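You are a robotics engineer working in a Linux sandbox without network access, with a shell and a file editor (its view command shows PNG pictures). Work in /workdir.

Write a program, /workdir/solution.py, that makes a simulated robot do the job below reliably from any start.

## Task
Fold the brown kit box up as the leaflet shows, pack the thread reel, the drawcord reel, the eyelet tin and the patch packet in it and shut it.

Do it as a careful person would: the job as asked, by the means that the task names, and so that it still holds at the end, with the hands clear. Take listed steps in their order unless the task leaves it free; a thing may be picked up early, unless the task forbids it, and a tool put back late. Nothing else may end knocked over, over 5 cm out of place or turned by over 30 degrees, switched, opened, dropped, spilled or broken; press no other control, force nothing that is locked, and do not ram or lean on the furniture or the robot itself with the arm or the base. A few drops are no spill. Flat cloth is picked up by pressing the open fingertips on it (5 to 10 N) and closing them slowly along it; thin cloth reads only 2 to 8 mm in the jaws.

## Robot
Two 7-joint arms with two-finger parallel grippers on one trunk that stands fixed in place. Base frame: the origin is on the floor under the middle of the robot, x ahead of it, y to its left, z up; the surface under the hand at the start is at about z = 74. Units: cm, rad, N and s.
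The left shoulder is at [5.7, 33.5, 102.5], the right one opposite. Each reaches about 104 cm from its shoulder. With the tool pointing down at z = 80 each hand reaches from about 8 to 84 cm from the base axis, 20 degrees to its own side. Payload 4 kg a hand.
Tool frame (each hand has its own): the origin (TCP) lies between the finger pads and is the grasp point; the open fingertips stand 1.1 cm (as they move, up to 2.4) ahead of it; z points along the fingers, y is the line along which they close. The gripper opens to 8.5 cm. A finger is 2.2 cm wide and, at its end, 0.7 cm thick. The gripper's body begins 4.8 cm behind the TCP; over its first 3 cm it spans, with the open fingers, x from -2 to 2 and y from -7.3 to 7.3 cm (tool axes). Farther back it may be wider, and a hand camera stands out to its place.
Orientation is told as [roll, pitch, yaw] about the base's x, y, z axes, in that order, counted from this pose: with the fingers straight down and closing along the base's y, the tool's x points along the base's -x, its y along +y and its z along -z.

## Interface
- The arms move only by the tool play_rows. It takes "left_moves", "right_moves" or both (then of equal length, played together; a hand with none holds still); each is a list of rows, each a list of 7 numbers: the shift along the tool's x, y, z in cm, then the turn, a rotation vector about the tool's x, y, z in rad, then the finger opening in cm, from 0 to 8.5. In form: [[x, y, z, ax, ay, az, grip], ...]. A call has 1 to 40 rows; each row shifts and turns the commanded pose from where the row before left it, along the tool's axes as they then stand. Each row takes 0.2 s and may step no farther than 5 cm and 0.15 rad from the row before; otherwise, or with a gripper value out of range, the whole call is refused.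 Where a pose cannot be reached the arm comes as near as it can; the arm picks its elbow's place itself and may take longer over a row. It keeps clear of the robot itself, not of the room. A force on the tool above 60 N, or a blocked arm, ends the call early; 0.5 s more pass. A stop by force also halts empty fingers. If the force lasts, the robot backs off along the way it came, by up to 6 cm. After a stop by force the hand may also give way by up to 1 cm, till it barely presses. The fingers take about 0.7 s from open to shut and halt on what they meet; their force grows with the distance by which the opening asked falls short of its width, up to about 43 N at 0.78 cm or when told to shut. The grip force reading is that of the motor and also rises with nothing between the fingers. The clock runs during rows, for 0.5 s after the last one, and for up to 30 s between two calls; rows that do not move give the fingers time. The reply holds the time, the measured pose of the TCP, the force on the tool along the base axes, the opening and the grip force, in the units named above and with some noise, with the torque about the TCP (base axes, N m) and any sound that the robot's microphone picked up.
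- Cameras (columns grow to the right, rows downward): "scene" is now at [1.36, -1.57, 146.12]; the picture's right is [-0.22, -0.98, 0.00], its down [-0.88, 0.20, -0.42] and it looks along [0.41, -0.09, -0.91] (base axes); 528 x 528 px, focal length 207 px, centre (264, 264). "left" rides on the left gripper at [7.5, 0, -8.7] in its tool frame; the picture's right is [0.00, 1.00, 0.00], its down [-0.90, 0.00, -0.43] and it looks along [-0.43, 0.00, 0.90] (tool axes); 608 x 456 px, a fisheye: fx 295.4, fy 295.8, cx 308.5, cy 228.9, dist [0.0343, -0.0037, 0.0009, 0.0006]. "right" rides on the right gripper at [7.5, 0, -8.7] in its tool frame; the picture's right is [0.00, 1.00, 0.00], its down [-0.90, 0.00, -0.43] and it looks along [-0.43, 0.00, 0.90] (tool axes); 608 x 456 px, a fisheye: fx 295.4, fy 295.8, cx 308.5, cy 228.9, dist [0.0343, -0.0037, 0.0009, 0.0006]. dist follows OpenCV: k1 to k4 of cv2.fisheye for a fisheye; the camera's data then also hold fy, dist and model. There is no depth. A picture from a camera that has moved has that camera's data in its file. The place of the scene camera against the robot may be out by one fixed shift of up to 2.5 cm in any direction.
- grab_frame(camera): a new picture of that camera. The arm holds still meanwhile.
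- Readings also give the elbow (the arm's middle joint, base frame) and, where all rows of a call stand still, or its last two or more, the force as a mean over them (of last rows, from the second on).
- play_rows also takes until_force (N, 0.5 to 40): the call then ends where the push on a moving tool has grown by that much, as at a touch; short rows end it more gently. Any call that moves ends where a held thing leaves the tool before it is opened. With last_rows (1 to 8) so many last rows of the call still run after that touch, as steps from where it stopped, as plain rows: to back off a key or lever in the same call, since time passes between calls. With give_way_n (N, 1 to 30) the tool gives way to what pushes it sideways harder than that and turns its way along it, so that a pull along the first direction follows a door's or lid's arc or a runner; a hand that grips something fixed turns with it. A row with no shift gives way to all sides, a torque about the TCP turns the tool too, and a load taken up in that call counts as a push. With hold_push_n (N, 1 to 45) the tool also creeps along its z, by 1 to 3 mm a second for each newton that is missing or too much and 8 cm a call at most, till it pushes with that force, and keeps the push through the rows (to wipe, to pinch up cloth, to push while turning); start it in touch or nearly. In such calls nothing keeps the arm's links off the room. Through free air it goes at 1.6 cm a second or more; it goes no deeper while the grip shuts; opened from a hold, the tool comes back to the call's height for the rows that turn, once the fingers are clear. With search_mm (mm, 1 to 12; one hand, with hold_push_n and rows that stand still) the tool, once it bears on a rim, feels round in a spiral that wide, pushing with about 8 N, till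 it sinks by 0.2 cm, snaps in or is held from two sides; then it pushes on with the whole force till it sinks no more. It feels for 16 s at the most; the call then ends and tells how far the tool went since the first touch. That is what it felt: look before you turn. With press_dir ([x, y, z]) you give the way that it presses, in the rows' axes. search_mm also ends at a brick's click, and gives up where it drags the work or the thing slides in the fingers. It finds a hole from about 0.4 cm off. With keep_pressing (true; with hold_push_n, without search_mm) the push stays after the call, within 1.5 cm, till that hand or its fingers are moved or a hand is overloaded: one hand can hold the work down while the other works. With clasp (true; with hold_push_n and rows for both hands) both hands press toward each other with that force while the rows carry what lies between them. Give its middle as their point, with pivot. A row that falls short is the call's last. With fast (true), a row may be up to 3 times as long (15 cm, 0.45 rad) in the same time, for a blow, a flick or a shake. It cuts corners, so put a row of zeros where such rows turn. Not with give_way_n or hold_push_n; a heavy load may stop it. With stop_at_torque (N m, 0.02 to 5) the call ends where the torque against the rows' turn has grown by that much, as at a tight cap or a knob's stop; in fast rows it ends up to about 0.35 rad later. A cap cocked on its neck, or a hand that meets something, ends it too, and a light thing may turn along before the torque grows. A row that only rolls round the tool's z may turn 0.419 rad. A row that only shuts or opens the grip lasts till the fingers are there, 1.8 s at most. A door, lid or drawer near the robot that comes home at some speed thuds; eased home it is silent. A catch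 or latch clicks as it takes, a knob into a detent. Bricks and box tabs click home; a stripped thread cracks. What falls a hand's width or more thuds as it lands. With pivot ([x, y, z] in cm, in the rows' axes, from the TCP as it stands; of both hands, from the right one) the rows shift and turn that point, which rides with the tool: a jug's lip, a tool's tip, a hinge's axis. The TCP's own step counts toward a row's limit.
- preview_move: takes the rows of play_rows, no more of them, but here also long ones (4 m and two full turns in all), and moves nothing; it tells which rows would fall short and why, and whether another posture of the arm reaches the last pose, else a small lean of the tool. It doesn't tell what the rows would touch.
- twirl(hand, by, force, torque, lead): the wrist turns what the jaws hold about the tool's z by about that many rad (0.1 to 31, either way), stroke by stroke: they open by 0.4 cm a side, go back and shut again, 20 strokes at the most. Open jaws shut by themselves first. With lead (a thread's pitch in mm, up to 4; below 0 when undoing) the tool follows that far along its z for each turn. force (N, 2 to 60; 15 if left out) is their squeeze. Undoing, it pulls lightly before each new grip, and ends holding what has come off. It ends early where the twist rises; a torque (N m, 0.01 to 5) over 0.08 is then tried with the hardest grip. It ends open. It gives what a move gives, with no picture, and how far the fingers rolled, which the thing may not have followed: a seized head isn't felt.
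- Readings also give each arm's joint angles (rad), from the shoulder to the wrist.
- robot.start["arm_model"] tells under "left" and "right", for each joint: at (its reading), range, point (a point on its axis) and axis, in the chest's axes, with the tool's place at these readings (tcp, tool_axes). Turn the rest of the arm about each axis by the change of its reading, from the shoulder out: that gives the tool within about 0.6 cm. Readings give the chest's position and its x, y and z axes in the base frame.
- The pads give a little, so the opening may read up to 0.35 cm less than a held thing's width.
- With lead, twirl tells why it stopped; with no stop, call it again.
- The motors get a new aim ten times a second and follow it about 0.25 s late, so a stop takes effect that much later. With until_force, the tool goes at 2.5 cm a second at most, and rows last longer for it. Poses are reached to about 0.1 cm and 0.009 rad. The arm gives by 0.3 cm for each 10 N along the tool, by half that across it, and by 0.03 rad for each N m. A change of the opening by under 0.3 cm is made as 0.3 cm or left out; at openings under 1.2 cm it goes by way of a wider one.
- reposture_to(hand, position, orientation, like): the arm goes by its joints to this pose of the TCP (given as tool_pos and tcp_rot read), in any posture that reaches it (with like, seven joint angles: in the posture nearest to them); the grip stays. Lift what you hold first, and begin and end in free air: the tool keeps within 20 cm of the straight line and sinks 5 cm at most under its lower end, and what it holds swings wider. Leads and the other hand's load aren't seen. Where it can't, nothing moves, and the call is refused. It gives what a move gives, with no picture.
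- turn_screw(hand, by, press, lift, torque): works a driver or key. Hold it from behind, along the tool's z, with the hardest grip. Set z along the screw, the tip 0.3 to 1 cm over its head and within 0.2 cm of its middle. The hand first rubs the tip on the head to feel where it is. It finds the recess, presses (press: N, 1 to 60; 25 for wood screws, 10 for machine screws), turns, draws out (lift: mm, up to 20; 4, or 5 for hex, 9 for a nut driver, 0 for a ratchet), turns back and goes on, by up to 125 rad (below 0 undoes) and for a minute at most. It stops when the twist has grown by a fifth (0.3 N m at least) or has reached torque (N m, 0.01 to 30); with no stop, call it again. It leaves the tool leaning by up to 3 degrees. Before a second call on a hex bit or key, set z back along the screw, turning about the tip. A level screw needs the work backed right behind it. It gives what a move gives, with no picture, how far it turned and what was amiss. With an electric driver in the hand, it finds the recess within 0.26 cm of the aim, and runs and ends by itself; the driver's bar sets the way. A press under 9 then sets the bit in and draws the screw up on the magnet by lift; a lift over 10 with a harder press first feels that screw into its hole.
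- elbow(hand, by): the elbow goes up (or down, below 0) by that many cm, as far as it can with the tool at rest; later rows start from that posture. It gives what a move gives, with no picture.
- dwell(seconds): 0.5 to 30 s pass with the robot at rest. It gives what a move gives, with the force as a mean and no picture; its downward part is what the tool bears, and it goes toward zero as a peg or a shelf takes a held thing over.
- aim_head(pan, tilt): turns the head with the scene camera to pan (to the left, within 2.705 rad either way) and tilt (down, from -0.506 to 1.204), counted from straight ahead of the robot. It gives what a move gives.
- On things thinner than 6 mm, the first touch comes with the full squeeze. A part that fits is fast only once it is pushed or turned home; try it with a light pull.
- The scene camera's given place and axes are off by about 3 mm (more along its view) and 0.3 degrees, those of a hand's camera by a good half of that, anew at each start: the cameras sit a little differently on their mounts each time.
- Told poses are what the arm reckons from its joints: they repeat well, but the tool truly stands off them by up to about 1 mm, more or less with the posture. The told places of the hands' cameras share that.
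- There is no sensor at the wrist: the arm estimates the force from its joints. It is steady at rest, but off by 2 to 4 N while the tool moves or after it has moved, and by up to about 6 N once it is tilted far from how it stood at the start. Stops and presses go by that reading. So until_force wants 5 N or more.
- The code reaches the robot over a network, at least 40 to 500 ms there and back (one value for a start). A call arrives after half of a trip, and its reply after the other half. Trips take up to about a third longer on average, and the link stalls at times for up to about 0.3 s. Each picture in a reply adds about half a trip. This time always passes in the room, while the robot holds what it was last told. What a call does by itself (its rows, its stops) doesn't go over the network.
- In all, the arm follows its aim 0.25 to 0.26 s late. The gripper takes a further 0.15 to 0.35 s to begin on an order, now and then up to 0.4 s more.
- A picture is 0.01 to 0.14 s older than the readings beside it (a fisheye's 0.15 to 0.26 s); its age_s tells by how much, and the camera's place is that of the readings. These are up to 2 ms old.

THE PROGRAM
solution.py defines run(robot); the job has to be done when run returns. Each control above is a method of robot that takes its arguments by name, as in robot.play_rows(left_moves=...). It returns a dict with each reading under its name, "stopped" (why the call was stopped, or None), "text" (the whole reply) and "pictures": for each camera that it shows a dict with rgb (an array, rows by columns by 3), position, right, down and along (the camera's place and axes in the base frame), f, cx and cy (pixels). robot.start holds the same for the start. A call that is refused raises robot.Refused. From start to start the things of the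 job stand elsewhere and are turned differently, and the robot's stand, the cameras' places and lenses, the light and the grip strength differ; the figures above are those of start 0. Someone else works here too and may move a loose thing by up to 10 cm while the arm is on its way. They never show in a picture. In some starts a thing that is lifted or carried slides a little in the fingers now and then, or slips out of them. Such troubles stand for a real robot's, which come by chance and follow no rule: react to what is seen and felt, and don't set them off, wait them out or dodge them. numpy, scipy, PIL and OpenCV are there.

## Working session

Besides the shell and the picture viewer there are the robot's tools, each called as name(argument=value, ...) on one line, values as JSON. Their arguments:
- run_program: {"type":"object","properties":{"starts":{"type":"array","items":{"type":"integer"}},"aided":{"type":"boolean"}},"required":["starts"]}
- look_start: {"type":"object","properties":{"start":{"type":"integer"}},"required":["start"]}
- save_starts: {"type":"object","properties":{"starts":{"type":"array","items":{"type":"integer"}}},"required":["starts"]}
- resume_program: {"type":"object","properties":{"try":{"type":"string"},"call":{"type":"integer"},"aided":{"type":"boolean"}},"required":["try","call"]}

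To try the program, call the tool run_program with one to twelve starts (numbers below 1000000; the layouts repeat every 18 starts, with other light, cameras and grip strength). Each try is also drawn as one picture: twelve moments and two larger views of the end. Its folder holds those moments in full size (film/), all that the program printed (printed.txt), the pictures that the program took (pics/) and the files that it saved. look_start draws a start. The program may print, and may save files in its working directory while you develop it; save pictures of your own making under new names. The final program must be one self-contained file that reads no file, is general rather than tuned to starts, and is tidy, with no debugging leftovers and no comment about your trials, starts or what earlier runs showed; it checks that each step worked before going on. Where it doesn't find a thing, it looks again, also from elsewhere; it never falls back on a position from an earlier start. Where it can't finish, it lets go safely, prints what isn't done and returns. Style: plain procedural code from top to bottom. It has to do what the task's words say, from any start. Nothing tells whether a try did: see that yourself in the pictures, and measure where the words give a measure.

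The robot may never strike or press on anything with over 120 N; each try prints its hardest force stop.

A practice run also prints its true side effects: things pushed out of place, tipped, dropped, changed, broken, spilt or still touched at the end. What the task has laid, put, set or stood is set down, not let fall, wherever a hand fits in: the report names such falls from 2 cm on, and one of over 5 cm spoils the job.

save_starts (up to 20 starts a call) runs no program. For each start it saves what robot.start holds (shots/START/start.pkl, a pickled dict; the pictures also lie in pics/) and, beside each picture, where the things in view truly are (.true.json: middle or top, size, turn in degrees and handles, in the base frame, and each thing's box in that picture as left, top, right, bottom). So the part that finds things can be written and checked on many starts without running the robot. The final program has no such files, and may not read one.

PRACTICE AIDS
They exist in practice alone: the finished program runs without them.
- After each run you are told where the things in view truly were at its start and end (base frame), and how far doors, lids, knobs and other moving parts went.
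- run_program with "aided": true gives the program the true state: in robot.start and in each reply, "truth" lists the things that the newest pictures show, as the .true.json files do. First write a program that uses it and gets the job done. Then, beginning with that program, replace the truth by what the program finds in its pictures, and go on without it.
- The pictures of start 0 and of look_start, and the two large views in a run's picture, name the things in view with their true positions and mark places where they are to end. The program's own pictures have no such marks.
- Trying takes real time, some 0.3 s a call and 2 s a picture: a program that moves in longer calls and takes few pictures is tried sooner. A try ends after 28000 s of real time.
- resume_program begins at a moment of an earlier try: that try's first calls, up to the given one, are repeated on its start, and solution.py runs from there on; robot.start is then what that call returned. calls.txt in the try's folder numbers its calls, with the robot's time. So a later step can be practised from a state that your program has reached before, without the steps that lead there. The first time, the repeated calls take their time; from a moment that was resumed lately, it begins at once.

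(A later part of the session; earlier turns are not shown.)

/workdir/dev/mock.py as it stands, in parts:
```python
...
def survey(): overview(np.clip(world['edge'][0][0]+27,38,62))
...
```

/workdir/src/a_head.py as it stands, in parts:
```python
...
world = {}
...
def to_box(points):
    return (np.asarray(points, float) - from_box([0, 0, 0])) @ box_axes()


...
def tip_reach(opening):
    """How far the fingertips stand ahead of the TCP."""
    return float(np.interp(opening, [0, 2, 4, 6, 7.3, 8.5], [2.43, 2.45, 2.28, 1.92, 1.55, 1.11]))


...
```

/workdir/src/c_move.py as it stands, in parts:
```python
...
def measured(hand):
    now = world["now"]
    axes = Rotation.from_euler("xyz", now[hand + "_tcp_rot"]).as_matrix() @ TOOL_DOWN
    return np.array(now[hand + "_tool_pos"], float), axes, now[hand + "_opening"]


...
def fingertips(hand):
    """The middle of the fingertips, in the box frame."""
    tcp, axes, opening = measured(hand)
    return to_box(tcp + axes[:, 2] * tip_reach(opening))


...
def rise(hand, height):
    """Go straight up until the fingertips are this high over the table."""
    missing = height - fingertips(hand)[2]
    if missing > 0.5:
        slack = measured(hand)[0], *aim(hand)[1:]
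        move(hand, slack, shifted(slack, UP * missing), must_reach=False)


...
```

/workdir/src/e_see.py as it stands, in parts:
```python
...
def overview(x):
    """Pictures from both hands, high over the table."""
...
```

```bash
cd /workdir && cat src/e_see.py src/f_fold.py
```

```text
# ---------------------------------------------------------------------------- pictures

def take_picture(hand):
    return call("grab_frame", camera=hand)["pictures"][hand]


def project(picture, points):
    """Where points of the base frame lie in a hand camera's fisheye picture."""
    local = (points - picture["position"]) @ np.array([picture["right"], picture["down"], picture["along"]]).T
    sideways = np.hypot(local[..., 0], local[..., 1]) + 1e-9
    angle = np.minimum(np.arctan2(sideways, local[..., 2]), 1.5)
    bent = angle * np.polyval([*picture["dist"][::-1], 1], angle ** 2)
    return local[..., :2] * (bent / sideways)[..., None] * [picture["f"], picture["fy"]] + [picture["cx"], picture["cy"]]


def top_view(picture, middle, yaw, height, xs, ys):
    """The picture as seen from above on a level plane: rows along the turned x, columns along the turned y."""
    axes = turn(UP, yaw)
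    points = [middle[0], middle[1], world["table"] + height] + xs[:, None, None] * axes[:, 0] + ys[:, None] * axes[:, 1]
    return cv2.remap(picture["rgb"], project(picture, points).astype(np.float32), None, cv2.INTER_LINEAR).astype(np.float32)


def find_border(pictures, measure, length, yaws, nearest):
    """The straight border of a given length on the table, beyond x = `nearest`, across which a measure
    of the colour rises most clearly. Gives its clearness from 0 to 1, its middle and its yaw."""
    xs, ys = np.arange(-50, 55, 0.3), np.arange(-60, 60, 0.6)
    middle, best = np.array([50.0, -10.0]), (-1.0,)
    for yaw in yaws:
        rises = []
        for picture in pictures:
            view = top_view(picture, middle, yaw, 0.0, xs, ys)
            rises.append(np.clip(cv2.filter2D(measure(view), -1, np.array([[-1.0], [-1], [0], [1], [1]]) / 180), -1, 1))
            rises[-1][cv2.erode(view.max(2), np.ones((7, 3))) < 6] = 0
        score = cv2.blur(np.max(rises, 0), (int(length / 0.6), 3), borderType=cv2.BORDER_CONSTANT)
        score[middle[0] + xs[:, None] * cos(yaw) - ys * sin(yaw) < nearest] = 0
        row, column = np.unravel_index(score.argmax(), score.shape)
        best = max(best, (score.max(), *(middle + turn(UP, yaw)[:2, :2] @ [xs[row], ys[column]]), yaw))
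    return best[0], np.array([*best[1:3], world["table"]]), best[3]


def find_table_and_leaflet(pictures):
    """The table's edge is where the wood begins, and the leaflet's foot where the white paper does."""
    clearness, middle, yaw = find_border(pictures, lambda rgb: rgb[..., 0] - 0.6 * rgb[..., 2], 110, np.arange(-10, 10.1, 1.0), 5)
    if clearness < 0.3:
        return False
    world["edge"] = middle, turn(UP, yaw) @ X
    clearness, foot, yaw = find_border(pictures, lambda rgb: np.minimum(rgb[..., 2], 1.6 * rgb[..., 2] - 0.6 * rgb[..., 0]), 42,
                                       np.arange(-30, 30.1, 1.5), middle[0] + 15)
    if clearness < 0.45:
        return False
    leaning = np.array([[0, sin(30), cos(30)], [1, 0, 0], [0, cos(30), -sin(30)]])
    world["leaflet"] = foot - 0.3 * X, turn(UP, yaw) @ leaning, np.array([[-21, 0, 0], [21, 30.5, 1.0]])
    return True


def overview(x):
    """Pictures from both hands, high over the table."""
    poses = {hand: (np.array([x, y, world["table"] + 36]), attitude(0.0), 0.0) for hand, y in zip(HANDS, (14, -26))}
    for hand in HANDS:
        rise(hand, 22.0)
    for hand in HANDS:
        go_to(hand, [[poses[hand]]])
    return [take_picture(hand) for hand in HANDS]


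def survey():
    """Find the table's edge, the leaflet, the box and the things; from several places if need be."""
    for ahead in (0, 6, -6, 3):
        x = world["edge"][0][0] + 27 + ahead if "edge" in world else 52 + ahead
        pictures = overview(np.clip(x, 38, 62))
        if ("leaflet" in world or find_table_and_leaflet(pictures)) and find_all(pictures):
            return
    raise Failed("the box or the things could not be found")


# ---------------------------------------------------------------------------- hands at the card

SHUT_FINGERS = np.array([[x, y * side, z] for x in (-1.1, 1.1) for side in (-1, 1)
                         for y, z in ((0.55, 0), (1.25, -0.6), (1.25, -3.0))])


def against(point, normal, axes, gap=0.0):
    """The pose in which the shut fingers lie against a panel, at a point of its middle plane."""
    return tip_pose(point + normal * (MIDDLE + gap - (SHUT_FINGERS @ axes.T @ normal).min()), axes)


def on_face(hinge, angle, radius, axes, gap=0.0):
    """The fingers against the outer face of a panel that stands at `angle`, `radius` from its crease."""
    crease, flat, first = hinge
    return against(crease + radius * (flat * cos(angle) + first * sin(angle)), flat * sin(angle) - first * cos(angle), axes, gap)


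def on_edge(hinge, angle, length, axes):
    """The back of the upright fingers against the edge of a rising panel."""
    crease, flat, _ = hinge
    return tip_pose(crease + flat * (length * cos(angle) + 1.3) + UP * max(0.15, length * sin(angle) - 2.6), axes)


def lid_slope():
    """How steeply the back wall rises from the table."""
    return max(0.0, world["angles"]["back wall"] - world["angles"]["floor"])


def holding_path(spot, axes):
    """From above down to a spot of the card; a spot on the raised lid is taken down with it."""
    if spot[1] < -8.15 and lid_slope() > 10:
        path = [tip_pose(tipped([*spot, 1.3], -a), axes) for a in np.linspace(lid_slope() + 5, 0, 5)]
        return [shifted(path[0], 5 * UP), *path]
    return [tip_pose([*spot, z], axes) for z in (12.0, 1.3)]


def holds_for(hand, spots, card):
    """Ways to set the shut fingers on one of the spots, leaning to the hand's own side, clear of the given card."""
    leans = [(0, 25), (0, 15), (0, 35), (20, 15), (-20, 15), (20, 25), (-20, 25), (20, 35), (-20, 35), (0, 45), (-20, 45), (20, 45)]
    all_axes = [attitude(side, lean_x, lean_y * outward(hand)) for lean_x, lean_y in leans for side in (0, 90, 180, 270)]
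    balls = hand_balls(0.0)

    def is_clear(spot, axes):
        middles = (balls[:, :3] - UP * tip_reach(0)) @ axes.T + [*spot, 0.4]
        return ball_gap(middles, balls[:, 3], card, np.zeros(len(card))) > 0.2

    return [(spot, axes) for spot in spots for axes in all_axes if is_clear(spot, axes)]


def make_way(hand, q):
    """Park the other hand if it stands where this one is to go, or in its way."""
    beside, sizes = arm_balls(other(hand), joints(other(hand))[None], aim(other(hand))[2])
    if ball_gap(*arm_balls(hand, q[None], 0.0), beside[0], sizes)[0] < 3 or sweep_gap(hand, joints(hand), q, 0.0) < 0:
        park(other(hand))


def take_places(hand, options, spots, newtons, brace=(0, 0, 0), card=None):
    """The other hand holds the card down at one of the spots, and this one goes to the first pose of
    the option that has the most room beside it. Gives that option's number."""
    holder = other(hand)
    holds = holds_for(holder, spots, raised_points() if card is None else card)
    (number, q), (hold, hold_q), margin = best_pair(hand, options, [holding_path(*each) for each in holds])
    if margin < 0:
        raise Failed("there is no room for both hands at the box")
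    for each in HANDS:
        rise(each, 12.0)
    make_way(holder, hold_q)
    travel(holder, holding_path(*holds[hold])[0], hold_q)
    look(holder)
    move(holder, *holding_path(*holds[hold]), step=2.0)
    press_down(holder, newtons, brace)
    if holds[hold][0][1] < -8.15:
        world["angles"]["floor"] = world["angles"]["back wall"]
    travel(hand, options[number][0], q)
    return number


def scoop(hand, hinge, length, axes, squeeze, top=50):
    """Lift a flat panel by its edge: the fingertips, on the table, press against the edge and go up
    along its arc. True if the panel came along."""
    crease, flat, _ = hinge

    def at(out, z):
        return tip_pose(crease * [1, 1, 0] + flat * (out + 0.55) + UP * z, axes)

    move(hand, at(length + 0.8, 3.0), at(length + 0.8, 0.6))
    move(hand, at(length + 0.8, -0.25), step=0.3, rest=2)
    floor = measured(hand)[0][2] - at(0, 0)[0][2] - 0.02
    move(hand, at(length + 0.8, floor), at(length - squeeze, floor), step=0.5, rest=2)
    move(hand, *[at((length - squeeze) * cos(a), (length - squeeze / 2) * sin(a) + floor) for a in np.linspace(0, top, 13)[1:]], rest=2)
    lifted = force(hand) @ box_axes() @ flat > 4
    move(hand, at(length + 1.0, length * sin(top)), step=1.5)
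    return lifted


# ---------------------------------------------------------------------------- room to work

# Where each step puts the fingers: hand, X, Y, the least and the most distance from that hand's
# shoulder, and whether the spot needs the table under it.
FINGER_SPOTS = {
    "near side, left hand": [("left", -14.2, 3, 26, 69, True), ("left", -4.3, 3, 26, 70, True)],
    "near side, right hand": [("right", -14.2, -3, 26, 69, True), ("left", 0, 0, 24, 83, True)],
    "far side, right hand": [("right", 14.2, -3, 26, 69, True), ("left", -7, 2, 24, 78, True)],
    "front ears": [("left", -11.5, 10.5, 20, 76, False), ("left", 11.5, 10.5, 20, 76, False)],
    "back ears": [("right", -11.5, -10.5, 20, 76, False), ("right", 11.5, -10.5, 20, 76, False)],
    "front wall": [("left", 0, 20.5, 26, 69, True), ("left", 0, 5, 26, 69, True)],
    "lid": [("right", -12.8, -25, 26, 69, True), ("right", 12.8, -25, 26, 69, True), ("right", 0, -34.2, 26, 69, True),
            ("left", 0, -19, 24, 83, True), ("left", 0, 11.5, 26, 69, False), ("left", 0, -3, 26, 74, True)],
}


def laid_out(points, boxes):
    """For each box pose, where points of the box frame lie over the table."""
    c, s = cos(boxes[:, 2:]), sin(boxes[:, 2:])
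    return np.stack([boxes[:, :1] + c * points[:, 0] - s * points[:, 1], boxes[:, 1:2] + s * points[:, 0] + c * points[:, 1]], -1)


def clearances(places):
    """For places over the table: how far they are inside its edge, from the leaflet, and from the loose things."""
    middle, normal = world["edge"]
    foot, axes, _ = world["leaflet"]
    along = np.clip((places - foot[:2]) @ axes[:2, 0], -21, 21)
    behind = np.clip((places - foot[:2]) @ unit(axes[:2, 2]), 0, 20)
    nearest = foot[:2] + along[..., None] * axes[:2, 0] + behind[..., None] * unit(axes[:2, 2])
    things = [np.linalg.norm(places - place[:2], axis=-1) - THINGS[name][1] / 2 for name, (place, _) in world["things"].items()]
    return (places - middle[:2]) @ normal[:2], np.linalg.norm(places - nearest, axis=-1), np.min([np.full(places.shape[:-1], 99.0), *things], 0)


def room_for(step, boxes):
    """For each box pose, the margin in cm by which the hands have room for a step."""
    spots = FINGER_SPOTS[step]
    places = laid_out(np.array([spot[1:3] for spot in spots], float), boxes)
    inside, to_leaflet, to_things = clearances(places)
    margins = [to_leaflet.min(1) - 2.5, to_things.min(1) - 1.8]
    for k, (hand, _, _, least, most, on_table) in enumerate(spots):
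        reach = np.linalg.norm(places[:, k] - shoulder_of(hand)[:2], axis=1)
        margins += [(reach - least) / 1.5, (most - reach) / 1.5] + [inside[:, k] - 0.8] * on_table
    return np.min(margins, 0)


def best_place(step):
    """The pose near the present one with room for this step and, as far as can be, for the later ones."""
    box, steps = world["box"], list(FINGER_SPOTS)
    outline = cv2.convexHull(card_points()[:, :2].astype(np.float32))[:, 0].astype(float)
    outline = np.vstack([[0, 0], outline, (outline + np.roll(outline, 1, 0)) / 2])
    grid = np.stack(np.meshgrid(np.arange(-12, 12.1, 0.75), np.arange(-18, 18.1, 1.5), np.arange(-15, 21, 3.0)), -1)
    boxes = grid.reshape(-1, 3) + [box[0], box[1], 0]
    score = 4 * np.minimum(room_for(step, boxes), 1.5) - 0.06 * np.linalg.norm((boxes - box) * [1, 1, 0.5], axis=1) - 0.03 * np.abs(boxes[:, 2])
    for later in steps[max(2, steps.index(step) + 1):]:
        score += np.clip(room_for(later, boxes), -4, 1.5) * (0.2 if later == "lid" else 1.0)
    for share in (0.5, 1.0):
        inside, to_leaflet, to_things = clearances(laid_out(outline, box + share * (boxes - box)))
        score += 40 * np.minimum(np.minimum(np.minimum(to_leaflet, to_things).min(1) - 2.0 * share, inside[:, 0] - 8), 0)
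    return boxes[score.argmax()]


def carried(pose, start, end):
    """A pose that rides along while the box goes from one place to another."""
    spin = turn(UP, end[2] - start[2])
    return spin @ (pose[0] - from_box([0, 0, 0], start)) + from_box([0, 0, 0], end), spin @ pose[1], pose[2]


def slide_box(goal):
    """Slide the blank over the table with a fingertip on its floor and one on its lid."""
    start, spots = world["box"], {"left": (0, 3), "right": (0, -22)}
    end = start + (goal - start) * [1.1, 1.1, 1.25]
    holds = {hand: [(spots[hand], attitude(side)) for side in (0, 180)] + holds_for(hand, [spots[hand]], raised_points()) for hand in HANDS}
    options = {hand: [[*holding_path(*hold), carried(holding_path(*hold)[-1], start, end)] for hold in holds[hand]] for hand in HANDS}
    *chosen, margin = best_pair("left", options["left"], options["right"])
    if margin < 0:
        raise Failed("there is no room to slide the box")
    for hand in HANDS:
        rise(hand, 12.0)
    for hand, (number, q) in zip(HANDS, chosen):
        make_way(hand, q)
        travel(hand, options[hand][number][0], q)
    look("right")
    move_hands({hand: holding_path(*holds[hand][number]) for hand, (number, _) in zip(HANDS, chosen)})
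    for hand in HANDS:
        press_down(hand, 9)
    move_hands({hand: [carried(aim(hand), start, box) for box in np.linspace(start, end, 6)[1:]] for hand in HANDS}, step=0.8, rest=2)
    move_hands({hand: [(measured(hand)[0], *aim(hand)[1:]), shifted(aim(hand), 14 * UP)] for hand in HANDS})
    world["box"] = goal
    find_box([take_picture(hand) for hand in HANDS], 5.0, 12.0)


def make_room(step):
    """Slide the box to a better place for as long as the hands lack room for a step."""
    for _ in range(4):
        room, goal = room_for(step, world["box"][None])[0], best_place(step)
        if room > min(0.3, room_for(step, goal[None])[0] - 0.7):
            return
        slide_box(goal)


# ---------------------------------------------------------------------------- folding

SPRING = 0.64  # the share of a further bend that a crease keeps


def fold_up(name, hand, length, alongs, spots, overbend, wanted):
    """Raise a flat panel and bend it past its place, until it springs back into the wanted range of angles."""
    radius = min(3.4, length - 1.2)
    flat = PANELS[name][1]
    choices = [(along, attitude(side + 90 * abs(flat[0]))) for along in alongs for side in (0, 180)]
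    options = []
    for along, axes in choices:
        hinge = crease_of(name) + along * np.abs(np.cross(flat, UP)), flat, UP
        options.append([shifted(on_edge(hinge, 0, length, axes), 12 * UP), on_edge(hinge, 0, length, axes), on_face(hinge, overbend, radius, axes)])
    lying = dict(world["angles"], floor=world["angles"]["back wall"])
    along, axes = choices[take_places(hand, options, spots, 38 if "side" in name else 33, flat, raised_points(lying))]
    squeeze, bent = 1.3, False
    for _ in range(6):
        look(hand, name)
        angle, hinge = world["angles"][name], hinge_of(name, along)
        if wanted[0] <= angle <= wanted[1] or bent and overbend >= 174 and wanted[0] - 3 < angle <= wanted[1]:
            return
        if angle > wanted[1]:
            back = [on_face((hinge[0], -flat, UP), 180 - a, radius, axes) for a in (angle + 25, np.mean(wanted) - 20)]
            move(hand, shifted(back[0], 6 * UP), *back, step=1.0, rest=2)
            move(hand, back[0], step=1.0)
        elif angle > 15 or scoop(hand, hinge, length, axes, squeeze):
            overbend = min(174, overbend + bent * (np.mean(wanted) - angle) / SPRING)
            rising = [on_edge(hinge, a, length, axes) for a in range(0, 90, 10)]
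            move(hand, rising[0])
            move(hand, *rising, *[on_face(hinge, a, radius, axes) for a in np.linspace(90, overbend, 9)], step=1.0, rest=2)
            wait(5)
            move(hand, *[on_face(hinge, a, radius, axes) for a in np.linspace(overbend, wanted[0] - 25, 7)], step=1.5)
            bent, world["angles"][name] = True, np.mean(wanted)
        else:
            squeeze = min(squeeze + 0.3, 1.9)
        rise(hand, 12.0)
    raise Failed(f"the {name} could not be folded")


def fold_side(which):
    sign = -1 if which == "near" else 1
    hand = "left" if which == "near" and world["edge"][0][0] - shoulder_of("right")[0] < 30 else "right"
    make_room(f"{which} side, {hand} hand")
    fold_up(which + " side", hand, 5.1, [y * outward(hand) for y in (1, 3, 5)],
            [(-sign * x, y * outward(hand)) for y in (0, -2) for x in (0, 1.5, 3)], 168.0, (87, 97))


def fold_ears(which):
    """Swing both ears at one end of the box in, past square, so that they stay about square."""
    hand, end = ("left", 1) if which == "front" else ("right", -1)
    make_room(which + " ears")
    names = {-1: f"near {which} ear", 1: f"far {which} ear"}

    def path(sign, axes, angles):
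        return [on_face(hinge_of(names[sign], -0.4 * sign), a, 3.7, axes) for a in angles]

    choices = [attitude(side, lean) for lean in (0, -10, 10, -20, 20) for side in (0, 90, 180, 270)]
    options = [[shifted(path(-1, axes, [-45])[0], 9 * UP), *path(-1, axes, (-45, 100, 160)), *path(1, axes, (-45, 100, 160))] for axes in choices]
    axes = choices[take_places(hand, options, [(0, -end * y) for y in (4, 2, 0)], 15)]
    overbend = {-1: 157.0, 1: 157.0}
    for attempt in range(4):
        look(hand, *names.values(), "near side", "far side")
        short = [sign for sign in names if world["angles"][names[sign]] < 84]
        if not short:
            break
        for sign in short:
            angle = world["angles"][names[sign]]
            overbend[sign] = min(170, overbend[sign] + (attempt > 0 and angle > 60) * (91 - angle) / SPRING)
            start = path(sign, axes, [angle - 45])[0]
            move(hand, shifted(start, 7 * UP), start)
            move(hand, *path(sign, axes, np.linspace(angle - 45, overbend[sign], 16)), step=1.2, rest=2)
            wait(4)
            move(hand, *path(sign, axes, np.linspace(overbend[sign], 65, 8)), step=1.5)
            rise(hand, 9.0)
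            world["angles"][names[sign]] = 91.0
        move(hand, tip_pose([0, 10 * end, 13], axes))
    else:
        raise Failed(f"the {which} ears could not be folded")
    for side in ("near side", "far side") if which == "back" else ():
        nudge = [on_face(hinge_of(side, -5.5), a, 3.4, axes) for a in (60, 97)]
        move(hand, shifted(nudge[0], 6.5 * UP), nudge[0])
        move(hand, nudge[1], step=0.7, rest=2)
        move(hand, nudge[0], shifted(nudge[0], 6.5 * UP), step=2.0)
        world["angles"][side] = 91.5


def fold_front():
    """Raise the front wall and roll the inner wall over the ears, down until its tabs click into the floor."""
    hand, parts = "left", ("front wall", "wall top", "inner wall")
    make_room("front wall")
    hinge = hinge_of("front wall")

    def rolled(angle, axes):
        top = hinge[0] + 5.1 * UP + 0.7 * (UP * cos(angle / 2) - Y * sin(angle / 2))
        return on_face((top, UP, -Y), angle, 3.3, turn(X, -np.interp(angle, [0, 60, 120, 175], [0, 20, 20, 0])) @ axes)

    choices = [attitude(side) for side in (0, 180)]
    options = [[shifted(on_edge(hinge, 0, 10.55, axes), 12 * UP), on_edge(hinge, 0, 10.55, axes), rolled(100, axes),
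                rolled(150, axes), tip_pose([0, 6.6, 1.2], turn(X, 6.5) @ axes)] for axes in choices]
    axes = choices[take_places(hand, options, [(0, -y) for y in (4, 3, 2)], 40, Y)]
    look(hand)
    if sum(world["angles"][part] for part in parts) < 20:
        if not any(scoop(hand, (hinge[0] + 5.2 * Y, Y, UP), 5.35, axes, squeeze, 48) for squeeze in (1.2, 1.5, 1.8)):
            raise Failed("the front wall could not be lifted")
    world["angles"].update(zip(parts, (55.0, 40.0, 70.0)))
    move(hand, *[on_edge(hinge, a, 10.55, axes) for a in range(0, 91, 10)], *[rolled(a, axes) for a in range(15, 151, 15)], step=1.2, rest=2)

    # The fingers go down inside and pry the inner wall flush; then their knuckle presses the wall's top.
    move(hand, tip_pose([0, 5.6, 2.3], axes), step=0.5)
    move(hand, aim(hand), rest=10, hold_push_n=19, press_dir=(box_axes() @ unit([0, 1, -0.15]) @ aim(hand)[1]).tolist())
    wall, knuckle, world["clicks"] = fingertips(hand)[1] + 1.3, (0, 1.3 * np.sign(axes[1, 1]), -3.95), 0
    for ahead, height, lean in ((1.2, 5.6, 0), (0.8, 4.9, 0), (1.1, 4.6, 4), (1.1, 4.0, 5), (1.1, 3.6, 6), (1.0, 3.3, 6),
                                (1.0, 3.0, 6.5), (0.9, 2.7, 6.5), (0.9, 2.5, 6.5), (0.8, 2.3, 6.5)):
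        move(hand, tip_pose([0, wall + ahead, height], turn(X, lean) @ axes, 0, knuckle), step=0.1, rest=3)
        if world["clicks"] >= 2 or np.linalg.norm(force(hand)) > 50:
            break
    move(hand, tip_pose([0, wall - 1.3, 2.2], axes), step=0.3, rest=2)
    move(hand, tip_pose([0, 4.5, 2.4], axes), step=0.5)
    rise(hand, 12.0)
    if world["clicks"] == 0:
        raise Failed("the inner wall's tabs did not click in")
    world["angles"].update(zip(parts, (90.0, 92.0, 87.0)))


def raise_back():
    """Crease the back wall: it is held down while the tray is tipped up against it. The tray then
    stays tipped, with the lid flat on the table."""
    hand = "left"
    make_room("lid")

    def pushing(angle, axes, gap):
        return against(tipped([0, 8.15, 2.6], angle), turn(X, angle) @ Y, axes, gap)

    choices = [attitude(side, 0, lean) for lean in (35, 45) for side in (0, 180, 90, 270)]
    options = [[shifted(pushing(0, axes, 2), 10 * UP), *[pushing(a, axes, 0) for a in (0, 45, 93)]] for axes in choices]
    swept = np.concatenate([raised_points(dict(world["angles"], **{"floor": a, "back wall": a})) for a in (0, 30, 60, 93)])
    axes = choices[take_places(hand, options, [(0, -11.8)], 30, card=swept)]
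    look(hand)
    start = world["angles"]["floor"]
    move(hand, pushing(start, axes, 1.5))
    move(hand, pushing(start, axes, -0.5), step=0.5, rest=2)
    move(hand, *[pushing(a, axes, -0.5) for a in np.linspace(start, 93, 20)], step=1.5, rest=2)
    wait(10)
    move(hand, *[pushing(a, axes, -0.5) for a in range(88, 54, -5)], step=1.5, rest=2)
    move(hand, pushing(55, axes, 2), step=0.5, rest=2)
    world["angles"].update({"floor": 41.0, "back wall": 41.0})
    rise(hand, 19.0)
    look(hand, "floor")
    if world["angles"]["back wall"] < 20:
        raise Failed("the back wall could not be raised")


def fold_wing(which):
    sign = -1 if which == "near" else 1
    fold_up(which + " wing", "right", 4.1, (-2.2, -4.2), [(-sign * x, y) for y in (-20, -18, -22) for x in (0, 2, 4)], 162.0, (92, 101))


def fold_flap():
    """The flap is left short of square: its spring against the inner wall is what keeps the lid shut."""
    fold_up("flap", "right", 4.24, (0,), [(0, y) for y in (-20, -18, -22)], 124.0, (62, 76))


def lower_tray():
    """Push the tipped tray back onto its floor; the back wall and the lid rise behind it."""
    hand = "right"
    rise("left", 17.0)
    park("left")
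    rise(hand, 24.0)
    start = world["angles"]["floor"]

    def pushing(angle, axes):
        return tip_pose(tipped([0, -1, 0.7], angle), axes)

    choices = [attitude(side, 0, -15) for side in (0, 180)]
    axes = choices[go_to(hand, [[shifted(pushing(start + 8, axes), 14 * UP), pushing(start + 8, axes), pushing(0, axes)] for axes in choices])]
    look(hand, "floor")
    start = world["angles"]["floor"]
    if start > 5:
        move(hand, shifted(pushing(start + 10, axes), 8 * UP), pushing(start + 10, axes))
        move(hand, *[pushing(a, axes) for a in np.linspace(start + 5, 0, 10)], step=0.6, rest=3)
        world["angles"]["floor"] = 0.0
        rise(hand, 24.0)
        look(hand, "floor")
    if world["angles"]["floor"] > 5:
        raise Failed("the tray could not be set back on its floor")
    park(hand)
```

```bash
cd /workdir && cat src/g_pack.py src/h_run.py dev/hooks.py dev/truth.py dev/mock.py dev/build.sh dev/mockall.sh
```

```text
# ---------------------------------------------------------------------------- packing and shutting

# Where each thing goes in the tray, and the bearing of the hand camera there (box frame).
PLACES = {"patch packet": ((-2.9, -3.2), 45), "thread reel": ((3.2, -3.5), 135),
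          "drawcord reel": ((2.9, 2.5), 45), "eyelet tin": ((-3.1, 2.6), 135)}


def is_packed(name):
    return name in world["things"] and np.abs(to_box(world["things"][name][0])[:2]).max() < 7


def pack(name):
    """Take a thing from the table and set it down in its corner of the tray."""
    hand, (width, length, _), (spot, bearing) = "left", THINGS[name], PLACES[name]
    if is_packed(name):
        return
    world["fetching"] = name

    def holding(place, side, lean, height, opening):
        return tip_pose([*place[:2], 0], turn(UP, side) @ attitude(0, lean), opening, (0, 0, -0.9))[0] + UP * (height + 0.9), \
            box_axes() @ turn(UP, side) @ attitude(0, lean), opening

    def taking(side, lean, height, opening=width + 2.4):
        place, yaw = world["things"][name]
        return holding(to_box(place), side + (length > width) * (yaw - world["box"][2]), lean, height, opening)

    choices = [(side, put, lean) for lean in (0, 15, -15) for side in range(0, 360, 180 if length > width else 30) for put in (bearing, bearing + 180)]
    options = [[taking(side, lean, 12), taking(side, lean, 0.5), holding(spot, put, lean, 9, width), holding(spot, put, lean, 0.8, width + 0.8)]
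               for side, put, lean in choices]
    side, put, lean = choices[go_to(hand, options)]
    look_at_thing(hand, name)
    move(hand, taking(side, lean, 12), taking(side, lean, 4.5))
    if move(hand, taking(side, lean, 0.5), step=0.5, until_force=9):
        raise Failed(f"the fingers met something beside the {name}")
    move(hand, taking(side, lean, 0.5, width - 0.4), rest=3)
    held = measured(hand)[2]
    if abs(held - width) > 0.5 or world["now"][hand + "_grasp_force"] < 8:
        raise Failed(f"the {name} was not caught")
    move(hand, taking(side, lean, 8.0, width - 0.4), step=1.5)
    del world["things"][name]
    move(hand, holding(spot, put, lean, 8.0, width - 0.4), step=2.0)
    look(hand)
    move(hand, holding(spot, put, lean, 8.0, width - 0.4), holding(spot, put, lean, 2.8, width - 0.4), step=1.5)
    move(hand, holding(spot, put, lean, 0.6, width - 0.4), step=0.4, until_force=6)
    set_opening(hand, width + 0.8)
    rise(hand, 13.0)
    world["things"][name] = from_box([*spot, 0.3]), world["box"][2] + put
    look_at_thing(hand, name)
    if not is_packed(name):
        raise Failed(f"the {name} is not in the box")


def shut_lid():
    """The right hand brings the lid over while the left one stops the tray and tucks the flap in."""
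    back, top = hinge_of("back wall"), (crease_of("back wall") + 5.14 * UP, UP, Y)
    start = world["angles"]["back wall"] - 10

    def at_front(y, z, axes):
        return against(np.array([0, y - MIDDLE, MIDDLE + z]), Y, axes)

    stops = [attitude(side, lean, 45) for lean in (0, -20) for side in (0, 180, 90, 270)]
    pushes = [attitude(side, lean, -45) for lean in (0, -20, 20) for side in (0, 180)]
    stop_options = [[at_front(10, 12, axes), at_front(8.3, 4, axes), at_front(6.9, 6.6, axes)] for axes in stops]
    push_options = [[shifted(on_face(back, start, 18.5, axes, 3), 10 * UP - 6 * box_axes() @ Y), on_face(back, start, 18.5, axes),
                     on_face(back, 92, 15, axes), on_face(top, 75, 7, axes), on_face(top, 93, 13, axes)] for axes in pushes]
    stop = stops[go_to("left", stop_options)]
    push = pushes[go_to("right", push_options)]
    look("left")

    def press(*poses):
        move("right", *poses, step=0.6, rest=2)
        if np.linalg.norm(force("right")) > 16:
            raise Failed("the lid caught on the box's rim")

    move("left", at_front(9.5, 4, stop), at_front(8.35, 4, stop), step=1.5)
    move("right", on_face(back, start, 21, push, 3), on_face(back, start, 18.5, push))
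    move("right", *[on_face(back, a, np.interp(a, [60, 92], [18.5, 15]), push) for a in np.linspace(start, 92, 13)], step=1.5)
    for angles in ((20, 36), (42, 48), (56, 64)):
        press(*[on_face(top, a, np.interp(a, [0, 60], [10, 7]), push) for a in angles])
    move("left", at_front(11, 4, stop), at_front(11, 7.3, stop), step=1.5)
    press(on_face(top, 72, 7, push))
    look("left")
    move("left", at_front(9, 7, stop), at_front(6.8, 6.6, stop), step=0.7, rest=2)
    press(on_face(top, 80, 7, push))
    move("left", at_front(8.8, 6.5, stop), at_front(8.8, 4, stop), at_front(8.35, 4, stop), step=0.7)
    for angle, radius in ((84, 8), (87, 10), (90, 12.5), (94.5, 13)):
        press(on_face(top, angle, radius, push))
    wait(2)
    world["angles"].update({"back wall": 88.0, "lid": 94.5, "flap": 85.0})
    move("right", shifted(aim("right"), 2 * UP), step=0.5)
    rise("right", 20.0)
    move("left", at_front(11, 4, stop))
    rise("left", 16.0)
    wait(3)
    look("left", "lid")
    if world["angles"]["back wall"] + world["angles"]["lid"] < 174:
        raise Failed("the lid did not stay shut")


# ---------------------------------------------------------------------------- the job

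def begin(robot):
    start = robot.start
    world.update({"robot": robot, "now": start, "arms": start["arm_model"], "chest": np.array(start["chest position"]),
                  "chest axes": np.array(start["chest axes"]).T, "table": 74.0, "things": {}, "angles": dict.fromkeys(PANELS, 0.0)})
    world["aim"] = {hand: (*measured(hand)[:2], 8.5) for hand in HANDS}


def let_go():
    """Open the fingers if they hold something, and take both hands up."""
    world["fetching"] = None
    for hand in HANDS:
        try:
            if aim(hand)[2] > 1:
                set_opening(hand, min(8.5, measured(hand)[2] + 1.2))
            rise(hand, 20.0)
        except Failed as trouble:
            print(f"The {hand} hand could not be raised: {trouble}")


STEPS = [("fold the near side up", fold_side, "near"), ("fold the far side up", fold_side, "far"),
         ("fold the front ears in", fold_ears, "front"), ("fold the back ears in", fold_ears, "back"),
         ("fold and lock the front wall", fold_front), ("raise the back wall", raise_back),
         ("fold the near wing", fold_wing, "near"), ("fold the far wing", fold_wing, "far"), ("fold the flap", fold_flap),
         ("set the tray on its floor", lower_tray), *[(f"pack the {name}", pack, name) for name in THINGS], ("shut the lid", shut_lid)]


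def run(robot):
    begin(robot)
    done, failures, surveyed = 0, 0, False
    while done < len(STEPS) and failures < 4:
        what, step, *arguments = STEPS[done]
        try:
            if not surveyed:
                survey()
            step(*arguments)
            done, failures, surveyed = done + 1, 0, True
        except (Failed, robot.Refused) as trouble:
            print(f"Trying to {what}: {trouble}")
            failures, surveyed = failures + 1, False
            let_go()
    let_go()
    print("Not done: " + "; ".join(step[0] for step in STEPS[done:]) if done < len(STEPS) else "The box is folded, packed and shut.")

# ======== dev hooks
import json, time, traceback, pickle, sys
np.set_printoptions(precision=2, suppress=True, linewidth=200)
DEV = {'T': {}, 'n': 0, 'fresh': set(), 'k': 0}
LOG=None
def log(*a):
    global LOG
    LOG=LOG or open('log.txt','w'); print(*a,file=LOG,flush=True)
TN={'near side':'right side','far side':'left side','near front ear':'right front ear','far front ear':'left front ear','near back ear':'right back ear','far back ear':'left back ear','front wall':'front wall','wall top':'wall top','inner wall':'inner wall','back wall':'back wall','lid':'lid','near wing':'right lid wing','far wing':'left lid wing','flap':'lid flap'}
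SH=dict(zip(TN,'Ns Fs Nfe Ffe Nbe Fbe FW WT IW BW Lid Nw Fw Fl'.split()))
def dev_take(r):
    if 'truth' in r:
        DEV['fresh']=set()
        for t in r['truth']: DEV['T'][t['name']]=t; DEV['fresh'].add(t['name'])
def true_angles():
    A={n:DEV['T']['brown kit box '+t]['now'] for n,t in TN.items() if 'brown kit box '+t in DEV['fresh']}
    if 'brown kit box' in DEV['fresh']: A['floor']=float(DEV['T']['brown kit box'].get('tilt',0))
    return A
def true_box():
    A=dict(world['angles'],**true_angles()); pl=placings(A); P=[]
    for n,t in TN.items():
        if 'brown kit box '+t in DEV['fresh']:
            ax,sh=pl[PANELS[n][0]]; c=crease_of(n)
            if 'wing' in n: c[1]=-20.92
            P.append((DEV['T']['brown kit box '+t]['pivot'][:2],(ax@c+sh)[:2]))
    if len(P)<3: return None
    A=np.array([p[0] for p in P]); B=np.array([p[1] for p in P])
    a=A-A.mean(0); c=B-B.mean(0); yaw=np.degrees(np.arctan2((c[:,0]*a[:,1]-c[:,1]*a[:,0]).sum(),(a*c).sum()))
    return np.array([*(A-B@turn(UP,yaw)[:2,:2].T).mean(0),yaw])
def dev_state(full=False):
    s=''; last=DEV.setdefault('ang',{})
    for n,a in true_angles().items():
        if full or abs(a-last.get(n,0))>0.9: s+=f" {SH.get(n,'tilt')}={a:.0f}"; last[n]=a
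    v=true_box() if DEV['T'] else None
    if v is not None and (full or (np.abs(v-DEV.get('bv',0))*[1,1,0.3]).max()>0.2): s+=f" box={np.round(v,1)}"; DEV['bv']=v
    for n in THINGS:
        if n in DEV['fresh']:
            t=DEV['T'][n]; v=np.array([*t['centre'],t.get('tilt',0)/10])
            if np.abs(v-DEV.get(n,v)).max()>0.25: s+=f" {n.split()[0]}={v}"; DEV[n]=v
            DEV.setdefault(n,v)
    return s
_call=call
def call(control, **a):
    try: r=_call(control, **a)
    except Exception as e:
        DEV['n']+=1; log('#',DEV['n'],control,'RAISED',str(e)[:200]); raise
    DEV['n']+=1; dev_take(r)
    f=sys._getframe(1); names=[]
    while f and f.f_code.co_name not in('run','_run'):
        if f.f_code.co_name not in('move','move_hands','<lambda>','<listcomp>','<genexpr>','take_picture','_take_picture'): names.append(f.f_code.co_name)
        f=f.f_back
    hs=[a['hand']] if 'hand' in a else [h for h in HANDS if h+'_moves' in a]
    s=f"#{DEV['n']} {'<'.join(names[:2])} "
    if hs and 'box' in world and 'left_tool_pos' in r:
        for h in hs:
            s+=f"{h[0]}{np.round(fingertips(h),1)} F{np.round(force(h)@box_axes()).astype(int)}"+(f" w{r[h+'_opening']:.2f} g{r[h+'_grasp_force']:.0f}" if r[h+'_opening']>0.3 else '')
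        if control=='reposture_to' and np.abs(joints(h)-a['like']).max()>0.3: s+=f" dq{np.abs(joints(h)-a['like']).max():.2f}"
    else: s+=a.get('camera',control)
    s+=dev_state()
    if r['stopped']: s+=' touch' if 'as much as was asked' in r['stopped'] else ' STOP '+r['stopped'][:150]
    if 'out of reach' in r['text']: s+=' SHORT'
    if r.get('heard'): s+=f" <<{r['heard']}>>"
    log(s)
    return r
def plain_world(): return {k:(dict(v) if isinstance(v,dict) else v) for k,v in world.items() if k not in('robot',)}|{'now':{k:v for k,v in world['now'].items() if k not in('pictures','truth','text')}}
def keep(tag,**more):
    DEV['k']+=1
    d={'truth':{n:DEV['T'][n] for n in DEV['fresh']},'true angles':true_angles(),'true box':true_box() if DEV['T'] else None,'world':plain_world(),'call':DEV['n'],**more}
    pickle.dump(d,open(f"look{DEV['n']:04d}_{tag}.pkl",'wb'))
for _n in ('best_way','best_pair'):
    def _w(f=globals()[_n],n=_n):
        def g(*a,**k):
            r=f(*a,**k)
            if r[-1]<1.5: log('   margin',n,a[0],round(r[-1],2),[int(x[0]) for x in r[:2]] if n=='best_pair' else r[0])
            return r
        return g
    globals()[_n]=_w()
_best_place=best_place
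def best_place(step):
    g=_best_place(step); log('   place',step,world['box'],np.round(room_for(step,world['box'][None]),1),'->',g,[round(room_for(s,g[None])[0],1) .item() for s in FINGER_SPOTS]); return g
def _step(what,f,i):
    def g(*a):
        log(f"== {i} {what} t={world['now']['time']:.0f} call {DEV['n']}"); pickle.dump(plain_world(),open(f"state{DEV['n']:04d}_{i}.pkl",'wb'))
        try: return f(*a)
        except Failed as e: log('   FAILED',e); raise
    return g
STEPS=[(s[0],_step(s[0],s[1],i),*s[2:]) for i,s in enumerate(STEPS)]
_begin=begin
def begin(robot):
    dev_take(robot.start); _begin(robot)
def use_truth():
    b=true_box()
    if b is None: log('   no truth for the box'); return
    world['angles'].update(true_angles()); world['box']=true_box()
def true_things():
    for n in THINGS:
        if n in DEV['fresh']: world['things'][n]=(np.array([*DEV['T'][n]['centre'][:2],74.]),DEV['T'][n]['yaw']+90.*(DEV['T'][n]['size'][0]<DEV['T'][n]['size'][1]))
def look(hand,*names):
    p=take_picture(hand); keep('look',pics=[p],names=names,hand=hand); old=world['box']; use_truth()
    if np.linalg.norm((world['box']-old)*[1,1,0.3])>2.5: raise Failed('the box has been moved')
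def find_box(pictures,reach,turns):
    keep('find',pics=pictures); use_truth(); return True
def find_all(pictures):
    keep('all',pics=pictures); use_truth(); true_things()
    if len(world['things'])<4:
        call('grab_frame',camera='scene'); true_things()
    log('   edge',world['edge'][0],'leaflet',world['leaflet'][0],world['things']); return True
def look_at_thing(hand,name):
    p=take_picture(hand); keep('thing',pics=[p],name=name); old=world['things'][name][0]; true_things()
    if np.linalg.norm((world['things'][name][0]-old)[:2])>2.5: raise Failed('the thing has been moved')
import sys,pickle,json,glob,time,os
sys.path.insert(0,'/workdir/dev'); import vis
for f in sorted(glob.glob('/workdir/src/*.py')): exec(compile(open(f).read(),f,'exec'))
np.set_printoptions(precision=1,suppress=True,linewidth=200)
V=len(sys.argv)>2 and sys.argv[2]=='v'
class Mock:
    class Refused(Exception): pass
    def __init__(s,st): s.start=st; s.now=dict(st,stopped=None,text=''); s.calls=0
    def put(s,h,tcp,axes,w,q=None):
        if q is None:
            q0=np.array(s.now[h+'_joint angles'])[None]; pts=forward(h,q0)[0][0]
            side=unit(np.cross(UP,pts[5]-pts[1])); sw=np.array([(pts[3]-pts[1])@side])
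            q,m=inverse(h,tcp[None],axes[None],sw,q0); q=q[0]
            if m[0]>0.5 or (np.abs(q)>np.abs(world['arms'][h]['range']).max(1)).any(): s.bad=(h,round(m[0],1),q)
        s.now=dict(s.now); s.now.update({h+'_tool_pos':tcp,h+'_tcp_rot':Rotation.from_matrix(axes@TOOL_DOWN).as_euler('xyz'),h+'_opening':w,h+'_joint angles':q,h+'_grasp_force':20})
        world['now']=s.now
    def play_rows(s,**a):
        s.calls+=1; s.bad=None
        for h in HANDS:
            if h+'_moves' in a:
                tcp,axes,w=measured(h)
                for k,r in enumerate(a[h+'_moves']):
                    assert np.linalg.norm(r[:3])<=5 and np.linalg.norm(r[3:6])<=0.15 and 0<=r[6]<=8.5
                    tcp=tcp+axes@r[:3]; axes=axes@Rotation.from_rotvec(r[3:6]).as_matrix()
                    if k%6==5 or k==len(a[h+'_moves'])-1: s.put(h,tcp,axes,r[6])
                g=ball_gap(*arm_balls(h,joints(h)[None],r[6]),*[x.squeeze() for x in arm_balls(other(h),joints(other(h))[None],aim(other(h))[2])])[0]
                if g<0: note(f'hands {g:.1f}')
                g=room_gap(*arm_balls(h,joints(h)[None],r[6]))[0]
                if g<0: note(f'room {g:.1f}')
        if s.bad: note(f'IK {s.bad}')
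        return s.now
    def reposture_to(s,hand,position,orientation,like):
        s.calls+=1; g=sweep_gap(hand,joints(hand),np.array(like),0.0)
        if g<0.5: note(f'sweep {g:.1f}')
        s.put(hand,np.array(position),Rotation.from_euler('xyz',orientation).as_matrix()@TOOL_DOWN,s.now[hand+'_opening'],np.array(like)); return s.now
    def dwell(s,seconds): return s.now
def note(t):
    f=sys._getframe(2); n=[]
    while f.f_code.co_name!='run':
        if f.f_code.co_name not in('move','move_hands','call','g'): n.append(f'{f.f_code.co_name}')
        f=f.f_back
    print('     !',t,'<'.join(n[:3]))
_c=call
def call(control,**a):
    r=_c(control,**a); world['clicks']=2; return r
def look(hand,*n): pass
def look_at_thing(h,n): pass
def take_picture(h): pass
def find_box(*a): return True
def scoop(*a): return True
def press_down(*a): pass
def survey(): overview(np.clip(world['edge'][0][0]+27,38,62))
_sl=slide_box
def slide_box(g): print('     slide',world['box'],'->',g,[round(room_for(s,g[None])[0],1).item() for s in FINGER_SPOTS]); _sl(g)
for _n in ('best_way','best_pair'):
    def _w(f=globals()[_n],n=_n):
        def g(*a,**k):
            r=f(*a,**k)
            if r[-1]<0.3 or V: note(f'margin {a[0]} {r[-1]:.1f} {[int(x[0]) for x in r[:2]] if n=="best_pair" else r[0]}')
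            return r
        return g
    globals()[_n]=_w()
_b=begin
def begin(robot):
    global project
    _b(robot); T={}
    for c in ['scene','left','right']:
        for t in json.load(open(f'/workdir/shots/{I}/pics/000_{c}.true.json'))['things']: T[t['name']]=t
    b=T['brown kit box']; world['box']=np.array([b['centre'][0],b['centre'][1],(b['yaw'])%360-180])
    for n in THINGS: world['things'][n]=(np.array([*T[n]['centre'][:2],74.]),T[n]['yaw']+90.)
    project=vis.project; ok=find_table_and_leaflet([vis.load(f'/workdir/shots/{I}/pics/000_scene.png')])
    if not ok: world['leaflet']=(np.array([65.,-14,74]),np.array([[0, sin(30), cos(30)], [1, 0, 0], [0, cos(30), -sin(30)]]),np.array([[-21, 0, 0], [21, 30.5, 1.0]]))
    world['edge'][0][0]-=0.8; world['leaflet'][0][0]-=1.8
    print(I,ok,'box',world['box'],'edge',world['edge'][0][0].round(1),'leaflet',world['leaflet'][0][:2])
for I in eval(sys.argv[1]):
    t=time.time(); m=Mock(pickle.load(open(f'/workdir/shots/{I}/start.pkl','rb'))); world.clear(); run(m); print('   ',m.calls,'calls',round(time.time()-t),'s')
cd /workdir; cat src/*.py dev/hooks.py "$@" > solution.py; python3 -m py_compile solution.py
cd /workdir; (OMP_NUM_THREADS=1 python dev/mock.py 'range(9)' > /tmp/a.txt 2>&1 &  OMP_NUM_THREADS=1 python dev/mock.py 'range(9,18)' > /tmp/b.txt 2>&1; wait); cat /tmp/a.txt /tmp/b.txt | grep -v "^The box is\|calls" | uniq | cut -c1-150
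```

```bash
cd /workdir && python - <<'E'
import re
p='src/c_move.py'; s=open(p).read()
s=s.replace('''    """The middle of the fingertips, in the box frame."""
    tcp, axes, opening = measured(hand)
    return to_box(tcp + axes[:, 2] * tip_reach(opening))''','''    tcp, axes, opening = measured(hand)
    return tcp + axes[:, 2] * tip_reach(opening)''')
s=s.replace('missing = height - fingertips(hand)[2]','missing = world["table"] + height - fingertips(hand)[2]')
open(p,'w').write(s)
p='src/f_fold.py'; s=open(p).read()
s=s.replace('fingertips(hand)[1] + 1.3','to_box(fingertips(hand))[1] + 1.3')
open(p,'w').write(s)
p='dev/hooks.py'; s=open(p).read()
s=s.replace('np.round(fingertips(h),1)','np.round(to_box(fingertips(h)),1)')
open(p,'w').write(s)
p='dev/mock.py'; s=open(p).read()
s=s.replace("def survey(): overview(np.clip(world['edge'][0][0]+27,38,62))","def survey():\n    b=world.pop('box'); overview(52); world['box']=b")
open(p,'w').write(s)
E
grep -n "fingertips(" src/*.py; OMP_NUM_THREADS=1 python dev/mock.py '[2]'; sh dev/build.sh dev/truth.py
```

```text
src/c_move.py:30:def fingertips(hand):
src/c_move.py:77:    missing = world["table"] + height - fingertips(hand)[2]
src/f_fold.py:309:    wall, knuckle, world["clicks"] = to_box(fingertips(hand))[1] + 1.3, (0, 1.3 * np.sign(axes[1, 1]), -3.95), 0
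2 True box [ 44.1 -22.2  -2. ] edge 29.2 leaflet [ 68.4 -27.8]
     slide [ 44.1 -22.2  -2. ] -> [ 45.6 -23.7  -3. ] [1.6, 0.2, 6.3, 4.1, 5.0, 2.3, -1.5]
     slide [ 45.6 -23.7  -3. ] -> [ 45.6 -17.7   0. ] [1.4, 1.4, 6.8, 7.2, 5.9, -0.4, 1.8]
The box is folded, packed and shut.
    189 calls 8 s
```

run_program(starts=[2], aided=true)

```text
start 2: the program ran to its end; ended at 735 s after 305 calls; force stops 0; side effects: none; picture: runs/053_start2/film.png
truly, at the start (base frame, cm): brown kit box middle [44.1, -22.2, 74.1], turned 178.0 degrees; thread reel middle [36.9, 2.9, 75.6], turned 80.0 degrees; brown kit box inside top [44.1, -22.3, 74.3], turned 178.0 degrees; drawcord reel middle [48.8, 15.1, 75.2], turned 59.0 degrees; eyelet tin middle [37.3, 10.6, 75.0], turned -76.0 degrees; patch packet middle [49.5, 2.9, 75.1], turned -96.0 degrees; red long-sleeved top middle [69.1, 29.3, 76.4], its own corners (two of the hem, then the upper outer ends) [[70.4, 38.9, 74.5], [77.9, 20.7, 74.3], [71.6, 25.0, 74.8], [63.6, 28.7, 74.3]], the middle of its top edge [75.7, 31.7, 74.1], 20% lying open; brown kit box left side middle [54.3, -22.4, 74.1], turned to -0.0 degrees (shut 90.0, open 0.0); brown kit box left front ear middle [54.6, -11.7, 74.1], turned to -0.0 degrees (shut 90.0, open 0.0); brown kit box front wall middle [44.4, -11.4, 74.1], turned to -0.0 degrees (shut 90.0, open 0.0); brown kit box inner wall middle [44.6, -5.7, 74.1], turned to 0.0 degrees (shut 90.0, open 0.0); brown kit box wall top middle [44.5, -8.6, 74.1], turned to -0.0 degrees (shut 90.0, open 0.0); brown kit box left back ear middle [54.0, -33.1, 74.1], turned to 0.0 degrees (shut 90.0, open 0.0); brown kit box back wall middle [43.8, -32.9, 74.1], turned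 to -0.0 degrees (shut 90.0, open 0.0); brown kit box right side middle [33.9, -21.9, 74.1], turned to -0.0 degrees (shut 90.0, open 0.0); brown kit box right front ear middle [34.2, -11.2, 74.1], turned to -0.0 degrees (shut 90.0, open 0.0)
truly, at the end (base frame, cm): brown kit box middle [46.4, -19.3, 74.1], turned -176.0 degrees; thread reel middle [36.9, 2.9, 75.6], turned 80.0 degrees; brown kit box inside top [46.4, -19.4, 74.3], turned -176.0 degrees; drawcord reel middle [48.8, 15.1, 75.2], turned 59.0 degrees; eyelet tin middle [37.3, 10.6, 75.0], turned -76.0 degrees; patch packet middle [49.5, 2.9, 75.1], turned -96.0 degrees; brown kit box right back ear middle [42.1, -27.9, 76.6], turned to 80.1 degrees (shut 90.0, open 0.0); brown kit box left back ear middle [51.8, -27.4, 76.7], turned to 76.4 degrees (shut 90.0, open 0.0); brown kit box right front ear middle [41.2, -11.7, 76.6], turned to 89.4 degrees (shut 90.0, open 0.0); brown kit box left front ear middle [50.5, -10.9, 76.7], turned to 86.1 degrees (shut 90.0, open 0.0); brown kit box inner wall middle [45.4, -5.0, 78.0], turned to 47.1 degrees (shut 90.0, open 0.0); brown kit box right side middle [38.8, -19.8, 76.7], turned to 91.4 degrees (shut 90.0, open 0.0); brown kit box left side middle [54.0, -18.8, 76.7], turned to 90.5 degrees (shut 90.0, open 0.0); brown kit box front wall middle [45.6, -8.6, 74.7], turned to 12.1 degrees (shut 90.0, open 0.0); brown kit box wall top middle [45.5, -5.8, 75.4], turned to 17.2 degrees (shut 90.0, open 0.0); brown kit box back wall middle [47.1, -30.0, 74.1], turned to -0.0 degrees (shut 90.0, open 0.0)
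truly, parts that move: brown kit box left side turns from 90 (shut) to 0 (open) degrees: -0 at the start, -0 to 159.8 on the way, 90.5 at the end; brown kit box left front ear turns from 90 (shut) to 0 (open) degrees: -0 at the start, -75 to 148.3 on the way, 86.1 at the end; brown kit box front wall turns from 90 (shut) to 0 (open) degrees: -0 at the start, -0.1 to 88.7 on the way, 12.1 at the end; brown kit box inner wall turns from 90 (shut) to 0 (open) degrees: 0 at the start, 0 to 94.5 on the way, 47.1 at the end; brown kit box wall top turns from 90 (shut) to 0 (open) degrees: -0 at the start, -0.2 to 86.5 on the way, 17.2 at the end; brown kit box left back ear turns from 90 (shut) to 0 (open) degrees: 0 at the start, -74.9 to 149.5 on the way, 76.4 at the end; brown kit box back wall turns from 90 (shut) to 0 (open) degrees: -0 at the start, -0 to 0.3 on the way, -0 at the end; brown kit box right side turns from 90 (shut) to 0 (open) degrees: -0 at the start, -0 to 156.3 on the way, 91.4 at the end
Trying to fold the near side up: the near side could not be folded
Trying to fold and lock the front wall: stopped in row 7 (left hand): the arm was blocked; the commanded pose is now the measured one
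Trying to fold and lock the front wall: the inner wall's tabs did not click in
Trying to fold and lock the front wall: the inner wall's tabs did not click in
Trying to fold and lock the front wall: the inner wall's tabs did not click in
Not done: fold and lock the front wall; raise the back wall; fold the near wing; fold the far wing; fold the flap; set the tray on its floor; pack the patch packet; pack the thread reel; pack the drawcord reel; pack the eyelet tin; shut the lid
```

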